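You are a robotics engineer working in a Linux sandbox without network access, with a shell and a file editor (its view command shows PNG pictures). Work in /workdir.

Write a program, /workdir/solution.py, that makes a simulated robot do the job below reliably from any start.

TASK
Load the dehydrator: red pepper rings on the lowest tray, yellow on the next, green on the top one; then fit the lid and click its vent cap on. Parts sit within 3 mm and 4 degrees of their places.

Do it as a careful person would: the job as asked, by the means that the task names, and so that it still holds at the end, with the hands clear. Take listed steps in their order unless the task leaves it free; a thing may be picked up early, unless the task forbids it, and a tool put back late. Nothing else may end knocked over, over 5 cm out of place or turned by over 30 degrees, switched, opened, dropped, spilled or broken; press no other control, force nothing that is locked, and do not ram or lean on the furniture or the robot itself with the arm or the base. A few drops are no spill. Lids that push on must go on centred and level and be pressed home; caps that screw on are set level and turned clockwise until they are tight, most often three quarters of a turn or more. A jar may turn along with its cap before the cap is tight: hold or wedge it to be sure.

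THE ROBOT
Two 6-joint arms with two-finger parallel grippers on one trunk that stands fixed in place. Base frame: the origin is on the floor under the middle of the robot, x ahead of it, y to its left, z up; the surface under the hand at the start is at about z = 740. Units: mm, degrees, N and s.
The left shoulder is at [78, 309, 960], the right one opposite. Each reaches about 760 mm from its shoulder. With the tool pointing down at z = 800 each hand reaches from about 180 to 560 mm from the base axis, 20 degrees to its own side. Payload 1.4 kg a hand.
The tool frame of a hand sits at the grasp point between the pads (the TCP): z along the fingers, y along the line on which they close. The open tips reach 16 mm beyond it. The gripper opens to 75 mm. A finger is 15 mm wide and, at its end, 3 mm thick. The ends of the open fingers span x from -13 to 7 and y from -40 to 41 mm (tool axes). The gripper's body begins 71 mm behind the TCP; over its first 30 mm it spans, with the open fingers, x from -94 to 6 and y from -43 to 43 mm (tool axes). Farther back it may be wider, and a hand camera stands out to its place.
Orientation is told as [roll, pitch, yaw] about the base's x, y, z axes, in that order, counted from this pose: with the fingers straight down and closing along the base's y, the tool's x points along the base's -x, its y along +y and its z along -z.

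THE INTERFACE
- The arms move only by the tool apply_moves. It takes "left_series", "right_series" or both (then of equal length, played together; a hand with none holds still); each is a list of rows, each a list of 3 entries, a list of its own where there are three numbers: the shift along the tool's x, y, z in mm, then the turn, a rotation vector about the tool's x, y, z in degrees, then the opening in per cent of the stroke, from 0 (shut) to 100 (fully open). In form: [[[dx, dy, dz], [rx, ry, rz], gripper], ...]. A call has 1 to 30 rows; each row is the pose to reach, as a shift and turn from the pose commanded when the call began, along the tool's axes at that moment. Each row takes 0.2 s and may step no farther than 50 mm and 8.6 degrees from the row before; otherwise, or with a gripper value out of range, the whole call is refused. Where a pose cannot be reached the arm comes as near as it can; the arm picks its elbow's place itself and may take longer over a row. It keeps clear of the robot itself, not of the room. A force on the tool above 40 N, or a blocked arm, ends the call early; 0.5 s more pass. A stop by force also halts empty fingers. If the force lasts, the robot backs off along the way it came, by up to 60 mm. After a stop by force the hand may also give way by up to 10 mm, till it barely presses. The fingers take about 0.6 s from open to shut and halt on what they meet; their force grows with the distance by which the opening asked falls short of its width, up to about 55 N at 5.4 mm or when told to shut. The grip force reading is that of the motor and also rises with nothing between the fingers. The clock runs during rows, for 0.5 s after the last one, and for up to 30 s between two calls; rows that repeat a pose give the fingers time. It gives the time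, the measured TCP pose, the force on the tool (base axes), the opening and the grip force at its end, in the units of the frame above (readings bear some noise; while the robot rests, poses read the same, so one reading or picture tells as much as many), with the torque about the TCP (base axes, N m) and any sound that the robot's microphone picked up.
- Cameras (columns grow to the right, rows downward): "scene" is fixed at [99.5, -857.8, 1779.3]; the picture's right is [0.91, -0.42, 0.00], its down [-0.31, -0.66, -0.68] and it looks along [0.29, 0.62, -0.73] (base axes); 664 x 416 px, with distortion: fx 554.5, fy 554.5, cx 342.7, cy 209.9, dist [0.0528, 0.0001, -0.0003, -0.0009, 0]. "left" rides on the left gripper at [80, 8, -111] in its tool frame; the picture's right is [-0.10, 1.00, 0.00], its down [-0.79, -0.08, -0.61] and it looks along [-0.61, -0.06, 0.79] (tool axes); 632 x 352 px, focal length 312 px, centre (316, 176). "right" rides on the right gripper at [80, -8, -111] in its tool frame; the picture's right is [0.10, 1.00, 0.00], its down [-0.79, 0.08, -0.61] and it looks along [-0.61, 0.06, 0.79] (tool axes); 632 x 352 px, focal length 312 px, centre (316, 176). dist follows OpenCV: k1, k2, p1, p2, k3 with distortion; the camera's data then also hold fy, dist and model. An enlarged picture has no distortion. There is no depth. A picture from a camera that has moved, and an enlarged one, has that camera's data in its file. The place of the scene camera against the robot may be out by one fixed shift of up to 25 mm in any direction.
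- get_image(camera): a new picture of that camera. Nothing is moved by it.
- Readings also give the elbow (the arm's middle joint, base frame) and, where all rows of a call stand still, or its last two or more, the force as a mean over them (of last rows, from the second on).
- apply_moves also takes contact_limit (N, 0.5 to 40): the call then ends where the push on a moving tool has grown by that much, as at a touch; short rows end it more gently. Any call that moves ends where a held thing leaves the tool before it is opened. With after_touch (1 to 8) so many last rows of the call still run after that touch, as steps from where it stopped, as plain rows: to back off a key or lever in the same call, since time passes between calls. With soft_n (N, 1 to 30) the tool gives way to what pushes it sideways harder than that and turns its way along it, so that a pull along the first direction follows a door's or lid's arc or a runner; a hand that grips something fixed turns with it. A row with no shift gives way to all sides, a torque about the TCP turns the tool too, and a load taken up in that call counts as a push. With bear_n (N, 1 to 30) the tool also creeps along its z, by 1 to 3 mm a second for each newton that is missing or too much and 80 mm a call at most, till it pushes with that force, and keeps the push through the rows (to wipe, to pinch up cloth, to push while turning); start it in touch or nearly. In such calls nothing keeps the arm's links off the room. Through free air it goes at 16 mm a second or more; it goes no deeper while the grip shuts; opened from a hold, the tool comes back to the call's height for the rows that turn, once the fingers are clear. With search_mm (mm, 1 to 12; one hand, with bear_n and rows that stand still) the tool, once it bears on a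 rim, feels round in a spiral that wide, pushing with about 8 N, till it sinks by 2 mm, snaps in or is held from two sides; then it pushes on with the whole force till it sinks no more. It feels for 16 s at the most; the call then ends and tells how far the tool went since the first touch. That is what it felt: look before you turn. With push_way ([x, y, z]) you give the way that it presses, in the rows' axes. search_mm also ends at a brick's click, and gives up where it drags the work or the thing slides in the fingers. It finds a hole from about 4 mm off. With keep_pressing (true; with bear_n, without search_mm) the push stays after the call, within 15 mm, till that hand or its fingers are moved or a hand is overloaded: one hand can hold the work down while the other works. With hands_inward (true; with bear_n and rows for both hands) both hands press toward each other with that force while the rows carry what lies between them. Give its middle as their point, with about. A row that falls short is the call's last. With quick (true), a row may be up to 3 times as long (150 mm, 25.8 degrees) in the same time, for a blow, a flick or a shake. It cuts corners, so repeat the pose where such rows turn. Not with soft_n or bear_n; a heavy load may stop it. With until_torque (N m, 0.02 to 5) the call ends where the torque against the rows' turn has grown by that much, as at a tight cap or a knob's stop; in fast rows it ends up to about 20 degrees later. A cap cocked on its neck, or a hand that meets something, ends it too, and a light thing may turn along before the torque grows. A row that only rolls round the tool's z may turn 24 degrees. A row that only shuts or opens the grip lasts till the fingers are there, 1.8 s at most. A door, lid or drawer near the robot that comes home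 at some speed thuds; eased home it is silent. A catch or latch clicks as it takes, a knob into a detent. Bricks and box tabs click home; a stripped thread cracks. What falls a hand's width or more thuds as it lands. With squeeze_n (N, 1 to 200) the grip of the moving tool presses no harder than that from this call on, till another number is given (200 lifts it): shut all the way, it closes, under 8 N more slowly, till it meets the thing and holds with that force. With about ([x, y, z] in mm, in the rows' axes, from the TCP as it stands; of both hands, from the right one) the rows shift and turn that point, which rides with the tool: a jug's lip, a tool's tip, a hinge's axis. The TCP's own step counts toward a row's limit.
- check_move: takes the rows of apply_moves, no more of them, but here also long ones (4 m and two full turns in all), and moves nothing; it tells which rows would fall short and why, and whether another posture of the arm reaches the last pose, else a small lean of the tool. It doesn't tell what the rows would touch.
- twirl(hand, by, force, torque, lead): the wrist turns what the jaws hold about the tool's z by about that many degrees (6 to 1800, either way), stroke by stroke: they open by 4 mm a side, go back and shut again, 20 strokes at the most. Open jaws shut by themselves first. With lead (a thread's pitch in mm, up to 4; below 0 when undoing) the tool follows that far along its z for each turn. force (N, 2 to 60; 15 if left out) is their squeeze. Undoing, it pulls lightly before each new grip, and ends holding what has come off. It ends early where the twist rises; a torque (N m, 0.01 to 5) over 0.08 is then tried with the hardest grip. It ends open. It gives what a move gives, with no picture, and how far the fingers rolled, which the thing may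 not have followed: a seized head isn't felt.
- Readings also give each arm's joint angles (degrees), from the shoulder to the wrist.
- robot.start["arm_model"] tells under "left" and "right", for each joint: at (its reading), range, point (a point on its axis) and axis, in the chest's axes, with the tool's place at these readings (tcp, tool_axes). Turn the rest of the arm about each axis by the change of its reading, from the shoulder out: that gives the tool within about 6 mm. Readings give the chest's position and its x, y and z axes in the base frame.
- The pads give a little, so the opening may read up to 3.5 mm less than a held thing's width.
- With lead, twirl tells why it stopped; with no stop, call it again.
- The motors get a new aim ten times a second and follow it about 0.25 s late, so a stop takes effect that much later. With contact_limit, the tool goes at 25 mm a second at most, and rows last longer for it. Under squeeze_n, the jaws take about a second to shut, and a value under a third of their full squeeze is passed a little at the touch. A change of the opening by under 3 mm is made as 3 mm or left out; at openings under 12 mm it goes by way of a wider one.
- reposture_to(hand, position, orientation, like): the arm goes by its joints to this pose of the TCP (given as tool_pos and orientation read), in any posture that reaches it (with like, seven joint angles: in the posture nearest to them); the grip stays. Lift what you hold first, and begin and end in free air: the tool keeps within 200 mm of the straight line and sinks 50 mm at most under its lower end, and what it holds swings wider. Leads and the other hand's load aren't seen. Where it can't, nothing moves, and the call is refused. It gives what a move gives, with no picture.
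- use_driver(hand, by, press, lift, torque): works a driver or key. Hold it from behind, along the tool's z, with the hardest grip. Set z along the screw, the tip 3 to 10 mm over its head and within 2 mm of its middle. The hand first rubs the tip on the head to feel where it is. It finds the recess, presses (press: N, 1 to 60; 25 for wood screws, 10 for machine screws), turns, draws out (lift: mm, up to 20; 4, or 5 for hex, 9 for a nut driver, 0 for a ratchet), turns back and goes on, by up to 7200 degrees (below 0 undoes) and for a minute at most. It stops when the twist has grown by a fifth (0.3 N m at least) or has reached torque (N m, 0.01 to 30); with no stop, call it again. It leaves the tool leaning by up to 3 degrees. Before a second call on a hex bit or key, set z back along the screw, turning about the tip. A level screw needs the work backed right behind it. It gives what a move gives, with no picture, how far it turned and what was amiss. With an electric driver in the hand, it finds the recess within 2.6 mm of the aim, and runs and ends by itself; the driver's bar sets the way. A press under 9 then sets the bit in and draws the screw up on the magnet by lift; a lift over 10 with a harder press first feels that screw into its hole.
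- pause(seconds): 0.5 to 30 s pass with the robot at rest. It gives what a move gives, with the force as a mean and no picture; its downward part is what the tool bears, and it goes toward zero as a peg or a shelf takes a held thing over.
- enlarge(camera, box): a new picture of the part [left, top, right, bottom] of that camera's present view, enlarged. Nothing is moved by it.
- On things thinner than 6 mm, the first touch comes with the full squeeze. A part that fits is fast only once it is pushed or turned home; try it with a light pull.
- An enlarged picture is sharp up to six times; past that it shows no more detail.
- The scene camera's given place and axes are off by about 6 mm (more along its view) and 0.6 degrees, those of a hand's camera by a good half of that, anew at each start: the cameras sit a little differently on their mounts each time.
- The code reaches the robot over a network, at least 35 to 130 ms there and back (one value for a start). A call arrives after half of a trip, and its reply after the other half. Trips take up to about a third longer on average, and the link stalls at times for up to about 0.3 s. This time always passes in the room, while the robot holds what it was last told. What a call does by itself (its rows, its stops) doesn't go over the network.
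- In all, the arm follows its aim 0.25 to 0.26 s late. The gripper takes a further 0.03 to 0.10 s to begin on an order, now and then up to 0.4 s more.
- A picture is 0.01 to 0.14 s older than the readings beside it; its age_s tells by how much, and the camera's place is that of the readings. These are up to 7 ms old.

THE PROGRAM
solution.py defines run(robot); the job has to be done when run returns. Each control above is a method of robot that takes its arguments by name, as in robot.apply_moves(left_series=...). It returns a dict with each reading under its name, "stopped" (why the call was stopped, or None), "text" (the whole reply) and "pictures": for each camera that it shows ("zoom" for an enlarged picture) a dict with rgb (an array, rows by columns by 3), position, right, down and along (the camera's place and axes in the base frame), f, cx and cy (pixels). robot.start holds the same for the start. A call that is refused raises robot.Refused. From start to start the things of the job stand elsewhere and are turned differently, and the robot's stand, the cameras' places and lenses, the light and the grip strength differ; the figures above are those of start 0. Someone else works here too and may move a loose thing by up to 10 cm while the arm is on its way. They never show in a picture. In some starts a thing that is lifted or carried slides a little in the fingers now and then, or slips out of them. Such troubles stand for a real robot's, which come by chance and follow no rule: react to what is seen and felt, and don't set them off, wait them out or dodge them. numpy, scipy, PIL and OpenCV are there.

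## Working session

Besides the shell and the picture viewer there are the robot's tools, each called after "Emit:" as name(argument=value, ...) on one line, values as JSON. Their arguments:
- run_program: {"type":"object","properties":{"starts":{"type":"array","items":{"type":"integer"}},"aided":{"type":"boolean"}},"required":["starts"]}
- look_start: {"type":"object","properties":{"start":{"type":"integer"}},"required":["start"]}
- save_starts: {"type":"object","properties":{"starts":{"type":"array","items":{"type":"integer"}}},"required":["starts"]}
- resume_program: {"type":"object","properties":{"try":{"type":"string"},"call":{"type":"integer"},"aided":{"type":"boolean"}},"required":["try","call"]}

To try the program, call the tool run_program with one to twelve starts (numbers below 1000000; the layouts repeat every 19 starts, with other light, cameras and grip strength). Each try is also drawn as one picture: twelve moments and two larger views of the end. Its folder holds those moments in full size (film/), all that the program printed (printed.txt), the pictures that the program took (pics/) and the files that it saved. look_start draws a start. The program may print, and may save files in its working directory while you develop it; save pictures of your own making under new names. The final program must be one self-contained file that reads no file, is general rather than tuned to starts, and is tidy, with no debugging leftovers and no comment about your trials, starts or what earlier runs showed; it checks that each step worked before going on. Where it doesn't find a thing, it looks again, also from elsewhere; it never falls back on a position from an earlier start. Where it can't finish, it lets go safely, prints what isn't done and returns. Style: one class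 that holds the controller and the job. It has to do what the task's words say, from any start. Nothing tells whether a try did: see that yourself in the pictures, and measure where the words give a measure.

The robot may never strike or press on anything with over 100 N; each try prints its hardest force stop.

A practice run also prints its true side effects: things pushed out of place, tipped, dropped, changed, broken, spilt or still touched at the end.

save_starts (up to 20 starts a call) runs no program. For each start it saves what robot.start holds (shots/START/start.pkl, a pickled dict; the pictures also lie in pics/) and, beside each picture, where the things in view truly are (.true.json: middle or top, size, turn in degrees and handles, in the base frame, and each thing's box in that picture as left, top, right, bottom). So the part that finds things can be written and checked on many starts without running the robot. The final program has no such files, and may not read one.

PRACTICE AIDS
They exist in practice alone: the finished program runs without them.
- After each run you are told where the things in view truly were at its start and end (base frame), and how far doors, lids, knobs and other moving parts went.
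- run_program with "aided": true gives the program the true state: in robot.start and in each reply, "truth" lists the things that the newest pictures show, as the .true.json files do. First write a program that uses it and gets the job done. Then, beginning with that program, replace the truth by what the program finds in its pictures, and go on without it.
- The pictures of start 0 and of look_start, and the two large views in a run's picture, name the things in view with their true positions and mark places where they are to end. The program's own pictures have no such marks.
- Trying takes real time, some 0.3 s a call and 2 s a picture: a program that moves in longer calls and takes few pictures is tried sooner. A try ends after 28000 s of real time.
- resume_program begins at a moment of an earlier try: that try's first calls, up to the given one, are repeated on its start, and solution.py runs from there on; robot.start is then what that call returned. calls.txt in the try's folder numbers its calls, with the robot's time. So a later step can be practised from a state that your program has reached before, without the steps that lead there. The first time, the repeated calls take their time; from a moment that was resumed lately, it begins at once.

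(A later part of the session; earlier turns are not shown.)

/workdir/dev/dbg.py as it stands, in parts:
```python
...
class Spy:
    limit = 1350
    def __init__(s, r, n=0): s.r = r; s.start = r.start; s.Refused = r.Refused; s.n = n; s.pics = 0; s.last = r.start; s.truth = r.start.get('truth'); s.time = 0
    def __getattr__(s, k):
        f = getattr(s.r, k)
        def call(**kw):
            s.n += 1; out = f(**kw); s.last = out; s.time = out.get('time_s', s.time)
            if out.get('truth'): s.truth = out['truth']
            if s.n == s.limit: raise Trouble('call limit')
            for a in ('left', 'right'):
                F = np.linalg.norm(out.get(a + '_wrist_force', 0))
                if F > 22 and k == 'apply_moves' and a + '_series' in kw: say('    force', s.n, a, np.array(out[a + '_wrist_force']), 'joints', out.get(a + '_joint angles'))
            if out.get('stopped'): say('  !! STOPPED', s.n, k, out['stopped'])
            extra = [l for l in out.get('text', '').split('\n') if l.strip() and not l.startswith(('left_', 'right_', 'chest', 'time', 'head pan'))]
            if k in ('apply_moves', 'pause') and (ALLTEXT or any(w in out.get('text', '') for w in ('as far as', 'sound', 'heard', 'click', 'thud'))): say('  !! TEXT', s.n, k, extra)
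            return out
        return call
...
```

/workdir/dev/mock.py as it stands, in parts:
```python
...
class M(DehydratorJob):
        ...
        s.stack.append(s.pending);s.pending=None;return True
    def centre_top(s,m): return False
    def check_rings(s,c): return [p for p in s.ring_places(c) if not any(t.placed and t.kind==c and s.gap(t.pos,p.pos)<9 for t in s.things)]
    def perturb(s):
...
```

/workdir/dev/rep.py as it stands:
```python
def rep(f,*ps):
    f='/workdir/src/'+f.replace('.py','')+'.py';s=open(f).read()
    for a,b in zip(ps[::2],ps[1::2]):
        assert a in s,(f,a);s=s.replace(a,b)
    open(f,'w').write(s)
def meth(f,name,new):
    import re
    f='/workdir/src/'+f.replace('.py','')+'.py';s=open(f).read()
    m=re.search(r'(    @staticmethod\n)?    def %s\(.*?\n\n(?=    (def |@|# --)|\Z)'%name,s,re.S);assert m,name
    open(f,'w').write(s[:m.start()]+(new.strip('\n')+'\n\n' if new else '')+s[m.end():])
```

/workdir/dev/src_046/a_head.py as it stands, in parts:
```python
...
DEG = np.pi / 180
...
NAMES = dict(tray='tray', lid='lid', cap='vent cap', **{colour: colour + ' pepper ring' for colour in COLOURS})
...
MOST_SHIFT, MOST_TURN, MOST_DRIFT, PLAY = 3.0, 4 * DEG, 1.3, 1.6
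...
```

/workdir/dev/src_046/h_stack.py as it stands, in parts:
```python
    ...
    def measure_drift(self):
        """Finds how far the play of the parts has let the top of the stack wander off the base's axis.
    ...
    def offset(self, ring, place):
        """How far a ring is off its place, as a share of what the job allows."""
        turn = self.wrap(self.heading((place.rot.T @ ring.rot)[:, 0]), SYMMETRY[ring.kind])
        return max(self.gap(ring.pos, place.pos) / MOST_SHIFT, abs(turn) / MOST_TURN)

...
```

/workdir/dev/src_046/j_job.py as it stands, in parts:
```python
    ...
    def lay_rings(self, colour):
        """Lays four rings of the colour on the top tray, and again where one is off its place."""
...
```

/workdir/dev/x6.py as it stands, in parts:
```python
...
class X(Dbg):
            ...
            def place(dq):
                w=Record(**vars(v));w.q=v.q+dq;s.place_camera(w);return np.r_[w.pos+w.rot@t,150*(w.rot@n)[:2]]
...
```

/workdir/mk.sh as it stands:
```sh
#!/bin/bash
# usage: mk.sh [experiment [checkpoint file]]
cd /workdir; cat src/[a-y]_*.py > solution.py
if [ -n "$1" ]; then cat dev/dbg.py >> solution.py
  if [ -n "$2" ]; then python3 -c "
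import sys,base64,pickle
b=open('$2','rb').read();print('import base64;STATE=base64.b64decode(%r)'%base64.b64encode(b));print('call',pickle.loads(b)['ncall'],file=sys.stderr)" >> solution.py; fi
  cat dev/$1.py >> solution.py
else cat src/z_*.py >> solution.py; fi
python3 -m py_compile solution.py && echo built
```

```bash
cd /workdir/dev; python3 - <<'E'
from rep import rep
rep('a_head',"MOST_SHIFT, MOST_TURN, MOST_DRIFT, PLAY = 3.0, 4 * DEG, 1.3, 1.6\n",
"""# How far a ring may seem off its place and a part off the base's axis, so that both together, with the
# errors of measuring, stay within the job's 3 mm and 4 degrees; and the play of one part in another.
RING_SHIFT, RING_TURN, MOST_DRIFT, PLAY = 1.1, 2 * DEG, dict(tray=0.9, lid=1.3, cap=1.3), 1.6
""")
rep('h_stack','as a share of what the job allows','as a share of what is aimed for',
 'MOST_SHIFT, abs(turn) / MOST_TURN','RING_SHIFT, abs(turn) / RING_TURN',
 'def in_place(self, ring, place):','def in_place(self, ring, place, leeway):',
 '< (0.8 if ring.placed else 0.6)','< leeway + 0.3 * ring.placed',
 'def check_rings(self, colour):','def check_rings(self, colour, leeway):',
 'self.offset(ring, place) > 1.2 or','self.offset(ring, place) > 3 or',
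 '< 2.5 and self.in_place(ring, place)','< 6 and self.in_place(ring, place, leeway)')
rep('i_hand','(1, 1, 0.5, 8, 8, 55)','(1.3, 1.3, 0.5, 8, 8, 55)',
"""        if arm.held:
            arm.held, here = None,""","""        if arm.held:
            print(f'The {arm.name} hand missed or lost a {NAMES[kind]}; looking for it.')
            arm.held, here = None,""")
rep('j_job','''    def centre_top(self, most):
        """Nudges the top of the stack onto the base's axis if it is farther off than that; tells whether it was."""
        self.measure_drift()
''','''    def centre_top(self):
        """Nudges the top of the stack onto the base's axis if it is too far off; tells whether it was."""
        most = MOST_DRIFT[self.stack[-1].kind]
        self.measure_drift()
''','self.centre_top(MOST_DRIFT)','self.centre_top()',
'''and again where one is off its place."""
        for _ in range(20):
            empty = self.check_rings(colour)
''','''and again, less and less strictly, where one is off its place."""
        for tries in range(22):
            empty = self.check_rings(colour, leeway=np.interp(tries, (6, 14), (1.0, 1.5)))
''',
'''        self.lay_rings(colour)
        if self.centre_top(1.5 * MOST_DRIFT):
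            self.lay_rings(colour)
''','''        """Lays the rings; if that has shifted the tray, centres it and checks them again."""
        self.lay_rings(colour)
        for _ in range(2):
            if not self.centre_top():
                return
            self.lay_rings(colour)
''')
E
sed -i 's/def centre_top(s,m)/def centre_top(s)/; s/def check_rings(s,c)/def check_rings(s,c,leeway)/' mock.py
sed -i 's/limit = 1350/limit = 1700/' dbg.py
cd ..; diff -r dev/src_046 src; ./mk.sh full
```

```text
diff -r dev/src_046/a_head.py src/a_head.py
69c69,71
< MOST_SHIFT, MOST_TURN, MOST_DRIFT, PLAY = 3.0, 4 * DEG, 1.3, 1.6
---
> # How far a ring may seem off its place and a part off the base's axis, so that both together, with the
> # errors of measuring, stay within the job's 3 mm and 4 degrees; and the play of one part in another.
> RING_SHIFT, RING_TURN, MOST_DRIFT, PLAY = 1.1, 2 * DEG, dict(tray=0.9, lid=1.3, cap=1.3), 1.6
diff -r dev/src_046/h_stack.py src/h_stack.py
136c136
<         """How far a ring is off its place, as a share of what the job allows."""
---
>         """How far a ring is off its place, as a share of what is aimed for."""
138c138
<         return max(self.gap(ring.pos, place.pos) / MOST_SHIFT, abs(turn) / MOST_TURN)
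---
>         return max(self.gap(ring.pos, place.pos) / RING_SHIFT, abs(turn) / RING_TURN)
140c140
<     def in_place(self, ring, place):
---
>     def in_place(self, ring, place, leeway):
149c149
<         return seen and self.offset(ring, place) < (0.8 if ring.placed else 0.6)
---
>         return seen and self.offset(ring, place) < leeway + 0.3 * ring.placed
151c151
<     def check_rings(self, colour):
---
>     def check_rings(self, colour, leeway):
165,166c165,166
<             if not ring.placed or self.offset(ring, place) > 1.2 or len(rings) == COUNT[colour]:
<                 ring.placed = ring.kind == colour and self.offset(ring, place) < 2.5 and self.in_place(ring, place)
---
>             if not ring.placed or self.offset(ring, place) > 3 or len(rings) == COUNT[colour]:
>                 ring.placed = ring.kind == colour and self.offset(ring, place) < 6 and self.in_place(ring, place, leeway)
diff -r dev/src_046/i_hand.py src/i_hand.py
118a119
>             print(f'The {arm.name} hand missed or lost a {NAMES[kind]}; looking for it.')
128c129
<         weights = (1.5, 1.5, 0.4, 40, 40, 30) if target.kind == 'cap' else (1, 1, 0.5, 8, 8, 55)
---
>         weights = (1.5, 1.5, 0.4, 40, 40, 30) if target.kind == 'cap' else (1.3, 1.3, 0.5, 8, 8, 55)
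diff -r dev/src_046/j_job.py src/j_job.py
78,79c78,80
<     def centre_top(self, most):
<         """Nudges the top of the stack onto the base's axis if it is farther off than that; tells whether it was."""
---
>     def centre_top(self):
>         """Nudges the top of the stack onto the base's axis if it is too far off; tells whether it was."""
>         most = MOST_DRIFT[self.stack[-1].kind]
93c94
<                 self.centre_top(MOST_DRIFT)
---
>                 self.centre_top()
106,108c107,109
<         """Lays four rings of the colour on the top tray, and again where one is off its place."""
<         for _ in range(20):
<             empty = self.check_rings(colour)
---
>         """Lays four rings of the colour on the top tray, and again, less and less strictly, where one is off its place."""
>         for tries in range(22):
>             empty = self.check_rings(colour, leeway=np.interp(tries, (6, 14), (1.0, 1.5)))
118a120
>         """Lays the rings; if that has shifted the tray, centres it and checks them again."""
120c122,124
<         if self.centre_top(1.5 * MOST_DRIFT):
---
>         for _ in range(2):
>             if not self.centre_top():
>                 return
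built
```

Emit:
run_program(starts=[136,138,142,144,145,146,147,148,149,150], aided=true)

```text
start 136: the program ran to its end; ended at 1372 s after 726 calls; force stops 0; side effects: none; picture: runs/047_start136/film.png
truly, at the start (base frame, mm): dehydrator base middle [463.0, 318.0, 771.0], turned -90.0 degrees; drying tray middle [333.0, 542.0, 757.0], turned 2.0 degrees; red pepper ring middle [375.0, -50.0, 758.0], turned 10.0 degrees; red pepper ring middle [334.0, 32.0, 758.0], turned -80.0 degrees; red pepper ring middle [278.0, -242.0, 748.0], turned -157.0 degrees; red pepper ring middle [341.0, 121.0, 758.0], turned -136.0 degrees; drying tray middle [327.0, 813.0, 757.0], turned 87.0 degrees; yellow pepper ring middle [640.0, 239.0, 748.0], turned -147.0 degrees; yellow pepper ring middle [414.0, -199.0, 755.0], turned -148.0 degrees; yellow pepper ring middle [288.0, -48.0, 758.0], turned 36.0 degrees; yellow pepper ring middle [494.0, -150.0, 758.0], turned -175.0 degrees; drying tray middle [576.0, 608.0, 757.0], turned 12.0 degrees; green pepper ring middle [498.0, 31.0, 758.0], turned -98.0 degrees; green pepper ring middle [666.0, -178.0, 748.0], turned 41.0 degrees; green pepper ring middle [518.0, 154.0, 755.0], turned -107.0 degrees; green pepper ring middle [420.0, 150.0, 758.0], turned 99.0 degrees
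truly, at the end (base frame, mm): dehydrator base middle [463.0, 318.0, 771.0], turned -90.0 degrees; drying tray middle [463.0, 318.0, 812.0], turned -40.0 degrees; red pepper ring middle [502.0, 357.0, 807.0], turned 0.0 degrees; red pepper ring middle [424.0, 279.0, 807.0], turned 1.0 degrees; red pepper ring middle [501.0, 279.0, 807.0], turned -89.0 degrees; red pepper ring middle [424.0, 355.0, 807.0], turned -91.0 degrees; drying tray middle [463.0, 318.0, 839.0], turned 30.0 degrees; yellow pepper ring middle [502.0, 356.0, 834.0], turned 180.0 degrees; yellow pepper ring middle [425.0, 357.0, 834.0], turned -1.0 degrees; yellow pepper ring middle [425.0, 279.0, 834.0], turned 180.0 degrees; yellow pepper ring middle [502.0, 279.0, 834.0], turned -179.0 degrees; drying tray middle [576.0, 608.0, 757.0], turned 12.0 degrees; green pepper ring middle [498.0, 31.0, 758.0], turned -98.0 degrees; green pepper ring middle [666.0, -178.0, 748.0], turned 41.0 degrees; green pepper ring middle [518.0, 154.0, 755.0], turned -107.0 degrees; green pepper ring middle [420.0, 150.0, 758.0], turned 99.0 degrees
Stopped: a yellow pepper ring was not found. Not done: lay the yellow rings; fit the tray for the green rings; lay the green rings; fit the lid; click the vent cap on.

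start 138: the program ran to its end; ended at 2003 s after 1025 calls; force stops 0; side effects: none; picture: runs/047_start138/film.png
truly, at the start (base frame, mm): dehydrator base middle [467.0, 219.0, 771.0], turned -93.0 degrees; drying tray middle [334.0, 455.0, 757.0], turned 5.0 degrees; red pepper ring middle [279.0, -282.0, 755.0], turned -66.0 degrees; red pepper ring middle [272.0, -52.0, 758.0], turned 20.0 degrees; red pepper ring middle [470.0, -156.0, 758.0], turned -73.0 degrees; red pepper ring middle [284.0, 46.0, 758.0], turned -119.0 degrees; drying tray middle [358.0, 696.0, 757.0], turned 7.0 degrees; yellow pepper ring middle [408.0, 65.0, 758.0], turned 174.0 degrees; yellow pepper ring middle [575.0, -262.0, 748.0], turned -175.0 degrees; yellow pepper ring middle [267.0, -136.0, 758.0], turned 33.0 degrees; yellow pepper ring middle [360.0, -247.0, 758.0], turned -104.0 degrees; drying tray middle [580.0, 519.0, 757.0], turned 4.0 degrees; green pepper ring middle [638.0, 124.0, 748.0], turned -126.0 degrees; green pepper ring middle [398.0, -340.0, 748.0], turned -98.0 degrees; green pepper ring middle [491.0, 61.0, 756.0], turned 110.0 degrees; green pepper ring middle [462.0, -30.0, 758.0], turned -166.0 degrees
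truly, at the end (base frame, mm): dehydrator base middle [467.0, 219.0, 771.0], turned -93.0 degrees; drying tray middle [468.0, 220.0, 812.0], turned -32.0 degrees; red pepper ring middle [508.0, 258.0, 807.0], turned 89.0 degrees; red pepper ring middle [427.0, 183.0, 807.0], turned 89.0 degrees; red pepper ring middle [505.0, 179.0, 807.0], turned -3.0 degrees; red pepper ring middle [430.0, 260.0, 807.0], turned -94.0 degrees; drying tray middle [467.0, 220.0, 839.0], turned -53.0 degrees; yellow pepper ring middle [431.0, 261.0, 834.0], turned 178.0 degrees; yellow pepper ring middle [507.0, 257.0, 834.0], turned -92.0 degrees; yellow pepper ring middle [426.0, 182.0, 834.0], turned 87.0 degrees; yellow pepper ring middle [504.0, 180.0, 834.0], turned -92.0 degrees; drying tray middle [466.0, 219.0, 866.0], turned -33.0 degrees; green pepper ring middle [430.0, 260.0, 861.0], turned 178.0 degrees; green pepper ring middle [507.0, 256.0, 861.0], turned 87.0 degrees; green pepper ring middle [427.0, 182.0, 861.0], turned 177.0 degrees; green pepper ring middle [504.0, 178.0, 861.0], turned 178.0 degrees

start 142: the program ran to its end; ended at 1716 s after 914 calls; force stops 0; side effects: none; picture: runs/047_start142/film.png
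truly, at the start (base frame, mm): dehydrator base middle [460.0, 206.0, 771.0], turned 1.0 degrees; drying tray middle [271.0, 435.0, 757.0], turned 1.0 degrees; red pepper ring middle [330.0, -145.0, 758.0], turned 9.0 degrees; red pepper ring middle [244.0, -58.0, 758.0], turned 23.0 degrees; red pepper ring middle [409.0, -335.0, 748.0], turned -48.0 degrees; red pepper ring middle [410.0, 21.0, 758.0], turned -177.0 degrees; drying tray middle [376.0, 724.0, 757.0], turned -93.0 degrees; yellow pepper ring middle [332.0, 26.0, 758.0], turned 81.0 degrees; yellow pepper ring middle [289.0, -233.0, 758.0], turned -85.0 degrees; yellow pepper ring middle [242.0, -142.0, 758.0], turned 35.0 degrees; yellow pepper ring middle [429.0, -155.0, 758.0], turned 124.0 degrees; drying tray middle [503.0, 445.0, 757.0], turned 1.0 degrees; green pepper ring middle [566.0, 43.0, 748.0], turned 161.0 degrees; green pepper ring middle [308.0, -331.0, 748.0], turned 135.0 degrees; green pepper ring middle [424.0, -65.0, 758.0], turned 89.0 degrees; green pepper ring middle [333.0, -57.0, 758.0], turned 64.0 degrees
truly, at the end (base frame, mm): dehydrator base middle [460.0, 206.0, 771.0], turned 1.0 degrees; drying tray middle [460.0, 205.0, 812.0], turned -39.0 degrees; red pepper ring middle [499.0, 245.0, 807.0], turned 91.0 degrees; red pepper ring middle [420.0, 244.0, 807.0], turned 92.0 degrees; red pepper ring middle [499.0, 167.0, 807.0], turned 92.0 degrees; red pepper ring middle [422.0, 166.0, 807.0], turned 179.0 degrees; drying tray middle [460.0, 206.0, 866.0], turned -148.0 degrees; yellow pepper ring middle [420.0, 243.0, 834.0], turned 90.0 degrees; yellow pepper ring middle [423.0, 166.0, 834.0], turned -89.0 degrees; yellow pepper ring middle [500.0, 167.0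, 834.0], turned 90.0 degrees; yellow pepper ring middle [498.0, 245.0, 834.0], turned -179.0 degrees; drying tray middle [460.0, 205.0, 839.0], turned -29.0 degrees; green pepper ring middle [498.0, 246.0, 861.0], turned -178.0 degrees; green pepper ring middle [422.0, 166.0, 861.0], turned -179.0 degrees; green pepper ring middle [499.0, 168.0, 861.0], turned 91.0 degrees; green pepper ring middle [421.0, 243.0, 861.0], turned 90.0 degrees
The left hand missed or lost a lid; looking for it.

start 144: the program ran to its end; ended at 1721 s after 894 calls; force stops 0; side effects: none; picture: runs/047_start144/film.png
truly, at the start (base frame, mm): dehydrator base middle [463.0, 218.0, 771.0], turned -90.0 degrees; drying tray middle [339.0, 442.0, 757.0], turned 0.0 degrees; red pepper ring middle [431.0, -51.0, 758.0], turned 121.0 degrees; red pepper ring middle [343.0, -55.0, 758.0], turned 23.0 degrees; red pepper ring middle [349.0, -135.0, 758.0], turned 5.0 degrees; red pepper ring middle [404.0, 35.0, 758.0], turned 63.0 degrees; drying tray middle [385.0, 694.0, 757.0], turned 4.0 degrees; yellow pepper ring middle [646.0, 88.0, 748.0], turned 100.0 degrees; yellow pepper ring middle [458.0, -258.0, 758.0], turned 75.0 degrees; yellow pepper ring middle [312.0, -334.0, 748.0], turned -123.0 degrees; yellow pepper ring middle [638.0, -307.0, 748.0], turned -179.0 degrees; drying tray middle [576.0, 480.0, 757.0], turned 14.0 degrees; green pepper ring middle [425.0, -152.0, 758.0], turned -59.0 degrees; green pepper ring middle [341.0, -226.0, 758.0], turned 32.0 degrees; green pepper ring middle [502.0, 56.0, 758.0], turned 121.0 degrees; green pepper ring middle [513.0, -148.0, 758.0], turned 51.0 degrees
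truly, at the end (base frame, mm): dehydrator base middle [463.0, 218.0, 771.0], turned -90.0 degrees; drying tray middle [463.0, 218.0, 812.0], turned -39.0 degrees; red pepper ring middle [503.0, 257.0, 807.0], turned 89.0 degrees; red pepper ring middle [425.0, 257.0, 807.0], turned 91.0 degrees; red pepper ring middle [502.0, 179.0, 807.0], turned 0.0 degrees; red pepper ring middle [424.0, 180.0, 807.0], turned 90.0 degrees; drying tray middle [463.0, 217.0, 839.0], turned -60.0 degrees; yellow pepper ring middle [501.0, 256.0, 834.0], turned 89.0 degrees; yellow pepper ring middle [424.0, 179.0, 834.0], turned 180.0 degrees; yellow pepper ring middle [424.0, 256.0, 834.0], turned -90.0 degrees; yellow pepper ring middle [502.0, 178.0, 834.0], turned -180.0 degrees; drying tray middle [463.0, 218.0, 866.0], turned -20.0 degrees; green pepper ring middle [501.0, 179.0, 861.0], turned 0.0 degrees; green pepper ring middle [501.0, 256.0, 861.0], turned 90.0 degrees; green pepper ring middle [423.0, 180.0, 861.0], turned -89.0 degrees; green pepper ring middle [424.0, 257.0, 861.0], turned 89.0 degrees

start 145: the program ran to its end; ended at 1347 s after 705 calls; force stops 0; side effects: dh tray is still touched; picture: runs/047_start145/film.png
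truly, at the start (base frame, mm): dehydrator base middle [463.0, 268.0, 771.0], turned -90.0 degrees; drying tray middle [329.0, 498.0, 757.0], turned 0.0 degrees; red pepper ring middle [389.0, -110.0, 758.0], turned 149.0 degrees; red pepper ring middle [282.0, -29.0, 758.0], turned 26.0 degrees; red pepper ring middle [489.0, -115.0, 758.0], turned 172.0 degrees; red pepper ring middle [279.0, 57.0, 758.0], turned 56.0 degrees; drying tray middle [352.0, 735.0, 757.0], turned 5.0 degrees; yellow pepper ring middle [377.0, 102.0, 758.0], turned 91.0 degrees; yellow pepper ring middle [376.0, -196.0, 758.0], turned 28.0 degrees; yellow pepper ring middle [285.0, -113.0, 758.0], turned 38.0 degrees; yellow pepper ring middle [490.0, -227.0, 758.0], turned -79.0 degrees; drying tray middle [565.0, 499.0, 757.0], turned 4.0 degrees; green pepper ring middle [633.0, 176.0, 748.0], turned -84.0 degrees; green pepper ring middle [344.0, -268.0, 753.0], turned 151.0 degrees; green pepper ring middle [502.0, 105.0, 755.0], turned 54.0 degrees; green pepper ring middle [371.0, -23.0, 758.0], turned 67.0 degrees
truly, at the end (base frame, mm): dehydrator base middle [463.0, 268.0, 771.0], turned -90.0 degrees; drying tray middle [464.0, 268.0, 812.0], turned -41.0 degrees; red pepper ring middle [502.0, 230.0, 807.0], turned 179.0 degrees; red pepper ring middle [425.0, 231.0, 807.0], turned 90.0 degrees; red pepper ring middle [502.0, 307.0, 807.0], turned 178.0 degrees; red pepper ring middle [425.0, 307.0, 807.0], turned 90.0 degrees; drying tray middle [465.0, 269.0, 839.0], turned -50.0 degrees; yellow pepper ring middle [427.0, 308.0, 834.0], turned 90.0 degrees; yellow pepper ring middle [504.0, 307.0, 834.0], turned 89.0 degrees; yellow pepper ring middle [426.0,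 230.0, 834.0], turned 89.0 degrees; yellow pepper ring middle [505.0, 229.0, 834.0], turned -90.0 degrees; drying tray middle [373.0, 420.0, 956.0], turned -97.0 degrees; green pepper ring middle [633.0, 176.0, 748.0], turned -84.0 degrees; green pepper ring middle [344.0, -268.0, 753.0], turned 151.0 degrees; green pepper ring middle [317.0, 448.0, 940.0], turned -167.0 degrees; green pepper ring middle [392.0, 460.0, 958.0], turned 9.0 degrees
Stopped: the dehydrator was not found again. Not done: lay the green rings; fit the lid; click the vent cap on.

start 146: the program ran to its end; ended at 1627 s after 869 calls; force stops 0; side effects: none; picture: runs/047_start146/film.png
truly, at the start (base frame, mm): dehydrator base middle [413.0, 268.0, 771.0], turned -90.0 degrees; drying tray middle [303.0, 510.0, 757.0], turned 4.0 degrees; red pepper ring middle [322.0, -78.0, 758.0], turned 8.0 degrees; red pepper ring middle [435.0, 17.0, 758.0], turned -87.0 degrees; red pepper ring middle [466.0, -81.0, 755.0], turned -165.0 degrees; red pepper ring middle [444.0, 98.0, 758.0], turned -110.0 degrees; drying tray middle [308.0, 746.0, 757.0], turned 7.0 degrees; yellow pepper ring middle [586.0, 228.0, 748.0], turned 22.0 degrees; yellow pepper ring middle [374.0, -284.0, 748.0], turned -155.0 degrees; yellow pepper ring middle [255.0, -148.0, 758.0], turned 83.0 degrees; yellow pepper ring middle [498.0, -238.0, 748.0], turned 113.0 degrees; drying tray middle [623.0, 638.0, 757.0], turned -179.0 degrees; green pepper ring middle [540.0, 69.0, 748.0], turned 162.0 degrees; green pepper ring middle [246.0, -265.0, 748.0], turned -133.0 degrees; green pepper ring middle [329.0, 93.0, 758.0], turned -175.0 degrees; green pepper ring middle [307.0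, 15.0, 758.0], turned -20.0 degrees
truly, at the end (base frame, mm): dehydrator base middle [413.0, 268.0, 771.0], turned -90.0 degrees; drying tray middle [412.0, 268.0, 812.0], turned -40.0 degrees; red pepper ring middle [373.0, 230.0, 807.0], turned 90.0 degrees; red pepper ring middle [451.0, 228.0, 807.0], turned -89.0 degrees; red pepper ring middle [452.0, 306.0, 807.0], turned -92.0 degrees; red pepper ring middle [374.0, 307.0, 807.0], turned -92.0 degrees; drying tray middle [413.0, 267.0, 839.0], turned -51.0 degrees; yellow pepper ring middle [375.0, 306.0, 834.0], turned 90.0 degrees; yellow pepper ring middle [375.0, 229.0, 834.0], turned -90.0 degrees; yellow pepper ring middle [452.0, 229.0, 834.0], turned 90.0 degrees; yellow pepper ring middle [453.0, 306.0, 834.0], turned -90.0 degrees; drying tray middle [413.0, 267.0, 866.0], turned 149.0 degrees; green pepper ring middle [375.0, 229.0, 861.0], turned 91.0 degrees; green pepper ring middle [452.0, 306.0, 861.0], turned -1.0 degrees; green pepper ring middle [451.0, 229.0, 861.0], turned -179.0 degrees; green pepper ring middle [375.0, 306.0, 861.0], turned -2.0 degrees

start 147: the program ran to its end; ended at 1900 s after 1033 calls; force stops 0; side effects: none; picture: runs/047_start147/film.png
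truly, at the start (base frame, mm): dehydrator base middle [419.0, 291.0, 771.0], turned -90.0 degrees; drying tray middle [293.0, 513.0, 757.0], turned 0.0 degrees; red pepper ring middle [336.0, 0.0, 758.0], turned -179.0 degrees; red pepper ring middle [237.0, 24.0, 758.0], turned 21.0 degrees; red pepper ring middle [538.0, 120.0, 748.0], turned 123.0 degrees; red pepper ring middle [240.0, 111.0, 758.0], turned 51.0 degrees; drying tray middle [308.0, 746.0, 757.0], turned 7.0 degrees; yellow pepper ring middle [316.0, -137.0, 758.0], turned -116.0 degrees; yellow pepper ring middle [456.0, -256.0, 748.0], turned -95.0 degrees; yellow pepper ring middle [233.0, -59.0, 758.0], turned 33.0 degrees; yellow pepper ring middle [400.0, -93.0, 758.0], turned 20.0 degrees; drying tray middle [547.0, 633.0, 757.0], turned 179.0 degrees; green pepper ring middle [408.0, 17.0, 758.0], turned 10.0 degrees; green pepper ring middle [230.0, -210.0, 754.0], turned 90.0 degrees; green pepper ring middle [442.0, 119.0, 758.0], turned -53.0 degrees; green pepper ring middle [586.0, -238.0, 748.0], turned -159.0 degrees
truly, at the end (base frame, mm): dehydrator base middle [419.0, 291.0, 771.0], turned -90.0 degrees; drying tray middle [419.0, 292.0, 812.0], turned -40.0 degrees; red pepper ring middle [381.0, 331.0, 807.0], turned -92.0 degrees; red pepper ring middle [381.0, 253.0, 807.0], turned 90.0 degrees; red pepper ring middle [458.0, 252.0, 807.0], turned 90.0 degrees; red pepper ring middle [459.0, 329.0, 807.0], turned -1.0 degrees; drying tray middle [418.0, 291.0, 839.0], turned -51.0 degrees; yellow pepper ring middle [458.0, 251.0, 834.0], turned -90.0 degrees; yellow pepper ring middle [458.0, 330.0, 834.0], turned -1.0 degrees; yellow pepper ring middle [381.0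, 330.0, 834.0], turned 0.0 degrees; yellow pepper ring middle [380.0, 253.0, 834.0], turned 179.0 degrees; drying tray middle [419.0, 291.0, 866.0], turned 150.0 degrees; green pepper ring middle [381.0, 330.0, 861.0], turned -1.0 degrees; green pepper ring middle [380.0, 253.0, 861.0], turned 180.0 degrees; green pepper ring middle [458.0, 251.0, 861.0], turned -91.0 degrees; green pepper ring middle [458.0, 329.0, 861.0], turned -1.0 degrees

start 148: the program ran to its end; ended at 1800 s after 986 calls; force stops 0; side effects: none; picture: runs/047_start148/film.png
truly, at the start (base frame, mm): dehydrator base middle [414.0, 324.0, 771.0], turned -90.0 degrees; drying tray middle [285.0, 568.0, 757.0], turned -9.0 degrees; red pepper ring middle [367.0, -232.0, 748.0], turned 178.0 degrees; red pepper ring middle [332.0, 45.0, 758.0], turned 115.0 degrees; red pepper ring middle [445.0, -55.0, 758.0], turned -173.0 degrees; red pepper ring middle [239.0, 122.0, 758.0], turned 53.0 degrees; yellow pepper ring middle [410.0, 170.0, 758.0], turned -9.0 degrees; yellow pepper ring middle [390.0, -143.0, 758.0], turned -173.0 degrees; yellow pepper ring middle [326.0, -48.0, 758.0], turned -74.0 degrees; yellow pepper ring middle [521.0, -201.0, 748.0], turned -81.0 degrees; drying tray middle [579.0, 671.0, 757.0], turned 9.0 degrees; green pepper ring middle [435.0, 32.0, 758.0], turned 42.0 degrees; green pepper ring middle [256.0, -240.0, 748.0], turned -90.0 degrees; green pepper ring middle [250.0, 347.0, 748.0], turned -175.0 degrees; green pepper ring middle [294.0, -129.0, 758.0], turned 85.0 degrees; dehydrator lid middle [627.0, -26.0, 759.0], turned -10.0 degrees
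truly, at the end (base frame, mm): dehydrator base middle [414.0, 324.0, 771.0], turned -90.0 degrees; drying tray middle [414.0, 323.0, 812.0], turned -60.0 degrees; red pepper ring middle [452.0, 285.0, 807.0], turned -89.0 degrees; red pepper ring middle [375.0, 286.0, 807.0], turned 179.0 degrees; red pepper ring middle [453.0, 363.0, 807.0], turned -91.0 degrees; red pepper ring middle [376.0, 362.0, 807.0], turned 89.0 degrees; drying tray middle [414.0, 324.0, 839.0], turned 120.0 degrees; yellow pepper ring middle [375.0, 362.0, 834.0], turned 0.0 degrees; yellow pepper ring middle [453.0, 363.0, 834.0], turned -90.0 degrees; yellow pepper ring middle [375.0, 286.0, 834.0], turned 2.0 degrees; yellow pepper ring middle [453.0, 285.0, 834.0], turned -90.0 degrees; drying tray middle [414.0, 323.0, 866.0], turned -30.0 degrees; green pepper ring middle [375.0, 285.0, 861.0], turned 91.0 degrees; green pepper ring middle [453.0, 284.0, 861.0], turned 0.0 degrees; green pepper ring middle [375.0, 363.0, 861.0], turned -180.0 degrees; green pepper ring middle [452.0, 363.0, 861.0], turned -179.0 degrees

start 149: the program ran to its end; ended at 2192 s after 1162 calls; force stops 0; side effects: none; picture: runs/047_start149/film.png
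truly, at the start (base frame, mm): dehydrator base middle [480.0, 260.0, 771.0], turned -89.0 degrees; drying tray middle [321.0, 511.0, 757.0], turned -4.0 degrees; red pepper ring middle [375.0, -100.0, 758.0], turned 10.0 degrees; red pepper ring middle [289.0, -14.0, 758.0], turned 23.0 degrees; red pepper ring middle [461.0, -99.0, 758.0], turned 73.0 degrees; red pepper ring middle [289.0, 72.0, 758.0], turned 53.0 degrees; drying tray middle [363.0, 739.0, 757.0], turned 2.0 degrees; yellow pepper ring middle [593.0, 82.0, 748.0], turned 94.0 degrees; yellow pepper ring middle [375.0, -185.0, 758.0], turned 26.0 degrees; yellow pepper ring middle [292.0, -284.0, 748.0], turned -179.0 degrees; yellow pepper ring middle [451.0, -291.0, 748.0], turned -89.0 degrees; drying tray middle [563.0, 556.0, 757.0], turned -4.0 degrees; green pepper ring middle [275.0, 224.0, 748.0], turned -12.0 degrees; green pepper ring middle [288.0, -185.0, 758.0], turned 33.0 degrees; green pepper ring middle [503.0, 96.0, 758.0], turned 167.0 degrees; green pepper ring middle [378.0, -12.0, 758.0], turned 65.0 degrees
truly, at the end (base frame, mm): dehydrator base middle [480.0, 260.0, 771.0], turned -89.0 degrees; drying tray middle [480.0, 260.0, 812.0], turned -51.0 degrees; red pepper ring middle [519.0, 223.0, 807.0], turned 1.0 degrees; red pepper ring middle [518.0, 300.0, 807.0], turned 91.0 degrees; red pepper ring middle [441.0, 221.0, 807.0], turned 91.0 degrees; drying tray middle [479.0, 260.0, 839.0], turned -60.0 degrees; yellow pepper ring middle [517.0, 225.0, 834.0], turned -178.0 degrees; yellow pepper ring middle [518.0, 299.0, 834.0], turned 90.0 degrees; yellow pepper ring middle [292.0, -284.0, 748.0], turned -179.0 degrees; yellow pepper ring middle [451.0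, -291.0, 748.0], turned -89.0 degrees; drying tray middle [563.0, 556.0, 757.0], turned -4.0 degrees; green pepper ring middle [275.0, 224.0, 748.0], turned -12.0 degrees; green pepper ring middle [288.0, -185.0, 758.0], turned 33.0 degrees; green pepper ring middle [378.0, -12.0, 758.0], turned 65.0 degrees; dehydrator lid middle [714.0, -113.0, 759.0], turned 133.0 degrees; vent cap middle [300.0, 297.0, 749.0], turned -69.0 degrees
The left hand missed or lost a yellow pepper ring; looking for it.
Stopped: the yellow rings could not all be laid. Not done: lay the yellow rings; fit the tray for the green rings; lay the green rings; fit the lid; click the vent cap on.

start 150: the program ran to its end; ended at 2418 s after 1264 calls; force stops 0; side effects: none; picture: runs/047_start150/film.png
truly, at the start (base frame, mm): dehydrator base middle [413.0, 218.0, 771.0], turned -90.0 degrees; drying tray middle [288.0, 448.0, 757.0], turned -3.0 degrees; red pepper ring middle [337.0, -114.0, 758.0], turned -101.0 degrees; red pepper ring middle [409.0, 59.0, 758.0], turned -10.0 degrees; red pepper ring middle [462.0, -323.0, 748.0], turned 1.0 degrees; red pepper ring middle [430.0, -153.0, 758.0], turned -143.0 degrees; drying tray middle [266.0, 704.0, 757.0], turned 67.0 degrees; yellow pepper ring middle [578.0, 86.0, 748.0], turned 165.0 degrees; yellow pepper ring middle [325.0, -235.0, 758.0], turned 26.0 degrees; yellow pepper ring middle [238.0, -148.0, 758.0], turned 36.0 degrees; yellow pepper ring middle [324.0, -329.0, 748.0], turned 163.0 degrees; drying tray middle [536.0, 573.0, 757.0], turned -4.0 degrees; green pepper ring middle [411.0, -64.0, 758.0], turned 12.0 degrees; green pepper ring middle [238.0, -235.0, 758.0], turned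 33.0 degrees; green pepper ring middle [498.0, 61.0, 748.0], turned -69.0 degrees; green pepper ring middle [319.0, -21.0, 758.0], turned 179.0 degrees
truly, at the end (base frame, mm): dehydrator base middle [413.0, 218.0, 771.0], turned -90.0 degrees; drying tray middle [414.0, 218.0, 812.0], turned -39.0 degrees; red pepper ring middle [375.0, 256.0, 807.0], turned -91.0 degrees; red pepper ring middle [452.0, 179.0, 807.0], turned 91.0 degrees; red pepper ring middle [375.0, 179.0, 807.0], turned 93.0 degrees; red pepper ring middle [452.0, 257.0, 807.0], turned -90.0 degrees; drying tray middle [413.0, 218.0, 839.0], turned 1.0 degrees; yellow pepper ring middle [453.0, 179.0, 834.0], turned 91.0 degrees; yellow pepper ring middle [451.0, 256.0, 834.0], turned 90.0 degrees; yellow pepper ring middle [374.0, 256.0, 834.0], turned -1.0 degrees; yellow pepper ring middle [375.0, 179.0, 834.0], turned -89.0 degrees; drying tray middle [413.0, 217.0, 866.0], turned -39.0 degrees; green pepper ring middle [453.0, 178.0, 861.0], turned 0.0 degrees; green pepper ring middle [451.0, 256.0, 861.0], turned 180.0 degrees; green pepper ring middle [374.0, 178.0, 861.0], turned 91.0 degrees; green pepper ring middle [374.0, 255.0, 861.0], turned -179.0 degrees
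The left hand missed or lost a tray; looking for it.
```

```bash
cd /workdir; python3 dev/ev.py 047; python3 dev/acc.py 047; for s in 136 145 149; do echo == $s; grep -n "^[<>]\|!!\|force" runs/047_start$s/log.txt | grep -v "inspect\|>check_rings" | cut -c1-150 | tail -n 400 > dev/tmp_$s.txt; wc -l dev/tmp_$s.txt; done; tail -45 dev/tmp_136.txt
```

```text
47_start136 tray[2] 0.0/0 red[4] 1.9/1 yellow[4] 0.9/1
47_start138 tray[3] 1.4/1 red[4] 2.2/2 yellow[4] 1.9/1 green[4] 0.9/1
47_start142 tray[3] 1.0/1 red[4] 1.0/2 yellow[4] 1.3/1 green[4] 1.3/1
47_start144 tray[3] 1.0/1 red[4] 1.1/1 yellow[4] 1.3/1 green[4] 1.4/1
47_start145 tray[3] 2.2/1 red[4] 2.1/2 yellow[4] 3.1/1 green[1] 36.2/20
47_start146 tray[3] 1.0/1 red[4] 1.4/2 yellow[4] 1.4/0 green[4] 1.3/2
47_start147 tray[3] 1.0/1 red[4] 1.4/2 yellow[4] 1.1/1 green[4] 1.1/1
47_start148 tray[3] 1.0/0 red[4] 1.3/1 yellow[4] 0.9/2 green[4] 1.1/1
47_start149 tray[2] 1.0/2 red[4] 1.3/0 yellow[2] 4.8/1
47_start150 tray[3] 1.0/1 red[4] 1.3/3 yellow[4] 1.3/1 green[4] 1.9/1
136 nudges 0 failed in_place 5 of 19
138 nudges 3 failed in_place 2 of 31
142 nudges 2 failed in_place 2 of 29
144 nudges 1 failed in_place 1 of 25
145 nudges 4 failed in_place 1 of 20
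146 nudges 2 failed in_place 1 of 22
147 nudges 3 failed in_place 5 of 26
148 nudges 6 failed in_place 2 of 23
149 nudges 1 failed in_place 19 of 27
150 nudges 5 failed in_place 8 of 42
n 264 measured ring-tray: mean [0.08 0.13] sd [0.72 0.69] | true-measured mean [-0.19  0.11] sd [1.   0.71] (rounding alone 0.41)
radial true-measured -0.36005169051768743 radial measured -0.23992821518059781
to tray pct 50 75 90 95 100 [0.76 1.03 1.29 1.62 5.38]
to aim pct 50 75 90 95 100 [0.69 0.91 1.21 1.71 5.64]
to base pct 50 75 90 95 100 [0.71 0.97 1.35 2.02 5.91]
turn pct [0.7  1.2  1.7  2.08 4.2 ]
drift n 81 true-measured mean [ 0.07 -0.08] sd [0.34 0.62] measured pct [0.6  0.98 1.31 1.56]
== 136
93 dev/tmp_136.txt
== 145
112 dev/tmp_145.txt
== 149
157 dev/tmp_149.txt
259:>rehearse 333 cost 3.5 tilt 30
262:>take 338 left tray [342.8 812.5 781.8] yaw 0.0 lean 1.1 cost 3.5 tilt 30
269:>seat 349 left tray [481.6 314.1 856.1] yaw -60.0 lean 0.0
273:>check_part 357 tray
275:>measure_drift 359
278:<drift tray [-0.21  0.24] [0. 0.]
280:>add_rings 365 yellow
283:<check_rings empty 4
285:>take 369 left yellow [303.5 -56.1 768.3] yaw 36.0 lean 1.2 cost 3.0 tilt 5
292:>guide 383 left yellow [440.  352.4 841.7] yaw 90.0 lean 0.0 
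310:>in_place 406 yellow [440.6 353.  843.9] yaw 88.6 lean 0.5 yellow [440.1 353.6 841.3] yaw 180.0 lean 0.0 
313:<in_place FAILED
314:<check_rings empty 4
315:>take 410 left yellow [441.2 352.4 841.8] yaw 88.4 lean 0.0 cost 3.8 tilt 0
322:>guide 422 left yellow [439.5 274.6 841.8] yaw 180.0 lean 0.0 
337:>in_place 437 yellow [438.7 274.  844.4] yaw 179.8 lean 0.5 yellow [439.7 272.8 841.1] yaw 180.0 lean 0.0 
340:<check_rings empty 3
342:>take 443 left green [657.4 233.5 756.1] yaw 32.6 lean 0.3 cost 8.8 tilt 35
349:>guide 456 left yellow [516.9 352.  841.5] yaw -0.0 lean 0.0 
365:<check_rings empty 3
367:>take 473 left yellow [ 510.7 -160.6  769.6] yaw 4.5 lean 1.3 cost 15.0 tilt 40
374:>guide 484 left yellow [517.3 274.7 841.7] yaw -0.0 lean 0.0 
394:>in_place 506 yellow [516.5 276.6 845.1] yaw 0.3 lean 0.6 yellow [517.6 275.3 841.5] yaw 180.0 lean 0.0 
397:<in_place FAILED
398:<check_rings empty 3
399:>take 510 left yellow [520.  276.4 841.8] yaw 0.2 lean 0.0 cost 4.3 tilt 10
406:>guide 520 left yellow [518.4 275.8 841.8] yaw -0.0 lean 0.0 
423:>in_place 535 yellow [516.5 272.5 843. ] yaw -0.7 lean 0.4 yellow [517.9 272.6 841.2] yaw 180.0 lean 0.0 
426:<check_rings empty 2
427:>relay 539 yellow [ 436.1 -219.7  758.4] yaw -40.4 lean 16.0
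429:>take 542 right yellow [ 416.  -207.4  760.7] yaw 31.6 lean 14.5 cost 1.4 tilt 10
435:>set_down 552 right yellow [365.   0. 766.] yaw -44.5 lean 0.0
439:>take 562 left yellow [371.4  -9.  766.8] yaw -43.3 lean 1.7 cost 3.0 tilt 5
446:>guide 572 left yellow [440.6 353.1 841.8] yaw -0.0 lean 0.0 
464:>in_place 589 yellow [440.  275.4 841.2] yaw -179.8 lean 0.3 yellow [439.8 275.  841.1] yaw 180.0 lean 0.0 
467:>in_place 593 yellow [517.2 274.3 841.4] yaw 0.2 lean 0.1 yellow [517.1 274.4 841.4] yaw 180.0 lean 0.0 
470:>in_place 597 yellow [439.1 349.2 844.6] yaw -2.8 lean 1.0 yellow [439.9 350.4 841.4] yaw 180.0 lean 0.0 
473:<in_place FAILED
474:<check_rings empty 2
475:>take 601 left yellow [439.8 350.2 841.7] yaw -2.9 lean 0.0 cost 3.6 tilt 5
482:>guide 611 left yellow [439.2 350.8 841.7] yaw -0.0 lean 0.0 
501:>in_place 627 yellow [440.7 275.9 841.6] yaw -179.7 lean 0.1 yellow [440.4 275.5 841.6] yaw 180.0 lean 0.0 
504:>in_place 631 yellow [517.4 275.4 841.6] yaw 0.4 lean 0.2 yellow [517.1 275.3 841.6] yaw 180.0 lean 0.0 
507:>in_place 635 yellow [439.6 350.7 844.6] yaw -0.8 lean 0.5 yellow [440.  351.1 841.8] yaw 180.0 lean 0.0 
510:<check_rings empty 1
```

```bash
cd /workdir; sed -n '340,367p;500,540p' runs/047_start136/log.txt | cut -c1-170; echo =======145; tail -42 dev/tmp_145.txt
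```

```text
<check_rings empty 3
>inspect 441 left yellow [656.5 234.3 756.1] yaw 32.7 lean 0.8
>take 443 left green [657.4 233.5 756.1] yaw 32.6 lean 0.3 cost 8.8 tilt 35
   refit v199 green [658.7 230.9 757.6] yaw 32.7 lean 0.4 d [ 1.4 -2.7  1.5] m 0.95 s 1.00  | true [518. 154. 763.] -107.0 16
   refit v200 green [658.6 234.8 757.4] yaw 32.8 lean 0.5 d [-0.2  3.9 -0.2] m 0.97 s 1.00  | true [518. 154. 763.] -107.0 16
   settle 2 moves [-0.8 -0.   0.7] [-1.6  0.5 -0.1]
   grip 451 0 -> 49.3 6.2
   refit v201 green [662.7 234.8 799. ] yaw 34.2 lean 1.2 d [ 0.4  0.6 -1. ] m 0.89 s 0.70  | true [518. 154. 763.] -107.0 16
   refit v202 green [515.2 353.1 880.2] yaw 1.8 lean 0.3 d [-0.2 -0.2  0. ] m 0.82 s 0.70  | true [518. 154. 763.] -107.0 16
>guide 456 left yellow [516.9 352.  841.5] yaw -0.0 lean 0.0 
   refit v203 tray [480.8 315.6 856.2] yaw -60.3 lean 0.1 d [2.9 2.4 0.6] m 0.88 s 0.47  | true [463. 318. 856.] 30.0 0
   refit v204 green [514.7 353.2 880.5] yaw 0.3 lean 0.2 d [-0.6  0.1  0.3] m 0.79 s 0.63  | true [518. 154. 763.] -107.0 16
   refit v205 tray [481.2 312.3 856. ] yaw -60.0 lean 0.1 d [ 0.4 -3.4 -0.2] m 0.80 s 0.42  | true [463. 318. 856.] 30.0 0
   refit v206 green [518.6 354.1 853.6] yaw -0.1 lean 0.3 d [0. 0. 0.] m 0.83 s 0.64  | true [518. 154. 763.] -107.0 16
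   refit v207 tray [481.1 315.2 855.7] yaw -59.8 lean 0.2 d [-0.   2.9 -0.3] m 0.81 s 0.41  | true [463. 318. 856.] 30.0 0
   refit v208 green [519.9 350.  845.5] yaw -0.5 lean 0.0 d [-0.2 -0.   0.1] m 0.76 s 0.62  | true [518. 154. 763.] -107.0 16
   settle 1 moves [ 0.3 -0.5  0.9] [ 1.1 -0.1 -0.2]
   refit v209 tray [481.2 315.  855.5] yaw -59.7 lean 0.0 d [ 0.  -0.2 -0.2] m 0.82 s 0.40  | true [463. 318. 856.] 30.0 0
   refit v210 green [520.4 353.5 845.5] yaw -0.3 lean 1.0 d [ 0.  0. -0.] m 0.79 s 0.62  | true [518. 154. 763.] -107.0 16
   settle 0 moves [ 0.3 -0.3  1.1] [ 1.  -0.1 -0.3]
   grip 468 61.3 -> 61.4 0.0
>check_rings 469 yellow
   refit v211 tray [478.3 313.8 855.8] yaw -60.2 lean 0.1 d [-2.8 -1.3  0.3] m 0.91 s 0.67  | true [463. 318. 856.] 30.0 0
   refit v211 yellow [439.9 275.1 841.7] yaw 179.6 lean 0.1 d [0.1 0.1 0. ] m 0.78 s 1.00  | true [425. 279. 842.] 180.0 0
   refit v211 green [514.6 352.4 845.8] yaw 1.3 lean 1.0 d [-3.   0.1 -0. ] m 0.79 s 0.73  | true [518. 154. 763.] -107.0 16
<check_rings empty 3
>inspect 471 left yellow [ 498.2 -155.6  765.8] yaw 3.5 lean 0.4
>take 473 left yellow [ 510.7 -160.6  769.6] yaw 4.5 lean 1.3 cost 15.0 tilt 40
   refit v282 yellow [440.  352.8 844.3] yaw -0.8 lean 0.5 d [-1.  -0.5 -0. ] m 0.77 s 1.00  | true [425. 357. 842.] -1.0 0
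>in_place 627 yellow [440.7 275.9 841.6] yaw -179.7 lean 0.1 yellow [440.4 275.5 841.6] yaw 180.0 lean 0.0 
   refit v283 tray [478.1 314.3 855.7] yaw -60.2 lean 0.2 d [-1.1 -0.2  0.1] m 0.90 s 0.41  | true [463. 318. 856.] 30.0 0
   refit v284 yellow [439.9 275.3 841.6] yaw -179.3 lean 0.0 d [ 0.2 -0.4  0. ] m 0.62 s 1.00  | true [425. 279. 842.] 180.0 0
>in_place 631 yellow [517.4 275.4 841.6] yaw 0.4 lean 0.2 yellow [517.1 275.3 841.6] yaw 180.0 lean 0.0 
   refit v285 tray [478.8 312.4 855.9] yaw -60.7 lean 0.1 d [ 0.7 -1.9  0.2] m 0.90 s 0.33  | true [463. 318. 856.] 30.0 0
   refit v286 yellow [517.7 273.  841.8] yaw 1.1 lean 0.0 d [-0.3 -0.4  0. ] m 0.65 s 1.00  | true [502. 279. 842.] -179.0 0
>in_place 635 yellow [439.6 350.7 844.6] yaw -0.8 lean 0.5 yellow [440.  351.1 841.8] yaw 180.0 lean 0.0 
   refit v287 tray [477.5 313.4 855.9] yaw -60.0 lean 0.1 d [-1.3  1.   0. ] m 0.89 s 0.37  | true [463. 318. 856.] 30.0 0
   refit v288 yellow [439.5 352.3 841.8] yaw -1.4 lean 0.0 d [1.2 0.6 0. ] m 0.61 s 1.00  | true [425. 357. 842.] -1.0 0
<check_rings empty 1
END 726 1371.5 138.049540346
=======145
336:<check_rings empty 3
342:<check_rings empty 3
344:>take 428 left yellow [ 276.4 -120.9  770.7] yaw 37.8 lean 2.0 cost 3.3 tilt 5
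351:>guide 438 left yellow [418.9 222.6 841.8] yaw 89.0 lean 0.0 
374:>in_place 457 yellow [418.5 225.6 845. ] yaw 88.2 lean 0.1 yellow [419.4 224.2 842. ] yaw 179.0 lean 0.0 
377:<check_rings empty 2
379:>take 463 left yellow [ 368.3 -205.   771.2] yaw 27.5 lean 1.7 cost 5.9 tilt 30
386:>guide 474 left yellow [498.1 301.8 842.4] yaw 89.0 lean 0.0 
403:>in_place 490 yellow [495.5 300.5 846.4] yaw 90.3 lean 0.7 yellow [498.6 300.6 842.3] yaw 179.0 lean 0.0 
406:<check_rings empty 1
407:>relay 494 yellow [ 490.3 -235.3  758.4] yaw 12.0 lean 0.7
409:>take 497 right yellow [ 490.2 -236.5  762.2] yaw 12.0 lean 1.9 cost 0.4 tilt 0
415:>set_down 505 right yellow [ 335. -135.  766.] yaw -57.7 lean 0.0
419:>take 514 left yellow [ 324.4 -137.3  770.4] yaw 30.4 lean 1.5 cost 4.5 tilt 10
426:>guide 524 left yellow [496.9 222.4 841.8] yaw -1.0 lean 0.0 
448:>in_place 544 yellow [420.7 301.4 841.6] yaw 0.0 lean 0.6 yellow [420.3 301.2 841.6] yaw 179.0 lean 0.0 
451:>in_place 548 yellow [418.2 224.3 842.3] yaw 87.5 lean 0.3 yellow [418.2 223.5 842.3] yaw 179.0 lean 0.0 
454:>in_place 552 yellow [497.4 301.4 842.4] yaw 90.6 lean 0.1 yellow [498.3 301.5 842.4] yaw 179.0 lean 0.0 
457:>in_place 556 yellow [494.8 223.4 845.9] yaw -3.1 lean 0.3 yellow [497.1 222.8 842.2] yaw 179.0 lean 0.0 
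460:<check_rings empty 0
461:>measure_drift 560
464:<drift tray [-0.2   0.13] [0. 1.]
466:>add_part 566 tray
467:>check_part 566 tray
469:>clear_base 568
472:>rehearse 570 cost 1.9 tilt 20
475:>take 575 left tray [563.6 492.7 775.2] yaw 0.0 lean 0.5 cost 1.9 tilt 20
482:>seat 586 left tray [460.2 263.2 883.6] yaw -21.0 lean 0.0
486:>check_part 592 tray
488:>measure_drift 594
491:<drift tray [-0.14  1.03] [0. 1.]
492:>nudge 600 left 
501:>measure_drift 613
504:<drift tray [ 0.2  -0.24] [0. 0.]
506:>add_rings 619 green
509:<check_rings empty 4
511:>take 623 left green [364.  -32.2 767.2] yaw -23.6 lean 1.7 cost 3.1 tilt 0
518:>guide 635 left green [421.4 301.6 869.3] yaw -1.0 lean 0.0 
536:>in_place 655 green [421.9 303.6 868.6] yaw -1.9 lean 2.5 green [421.4 303.2 868.7] yaw 179.0 lean 0.0 
539:<check_rings empty 3
541:>take 661 left green [500.9  97.7 758.3] yaw -37.7 lean 15.3 cost 6.8 tilt 15
548:>guide 673 left green [419.4 223.5 869.1] yaw 179.0 lean 0.0 
```

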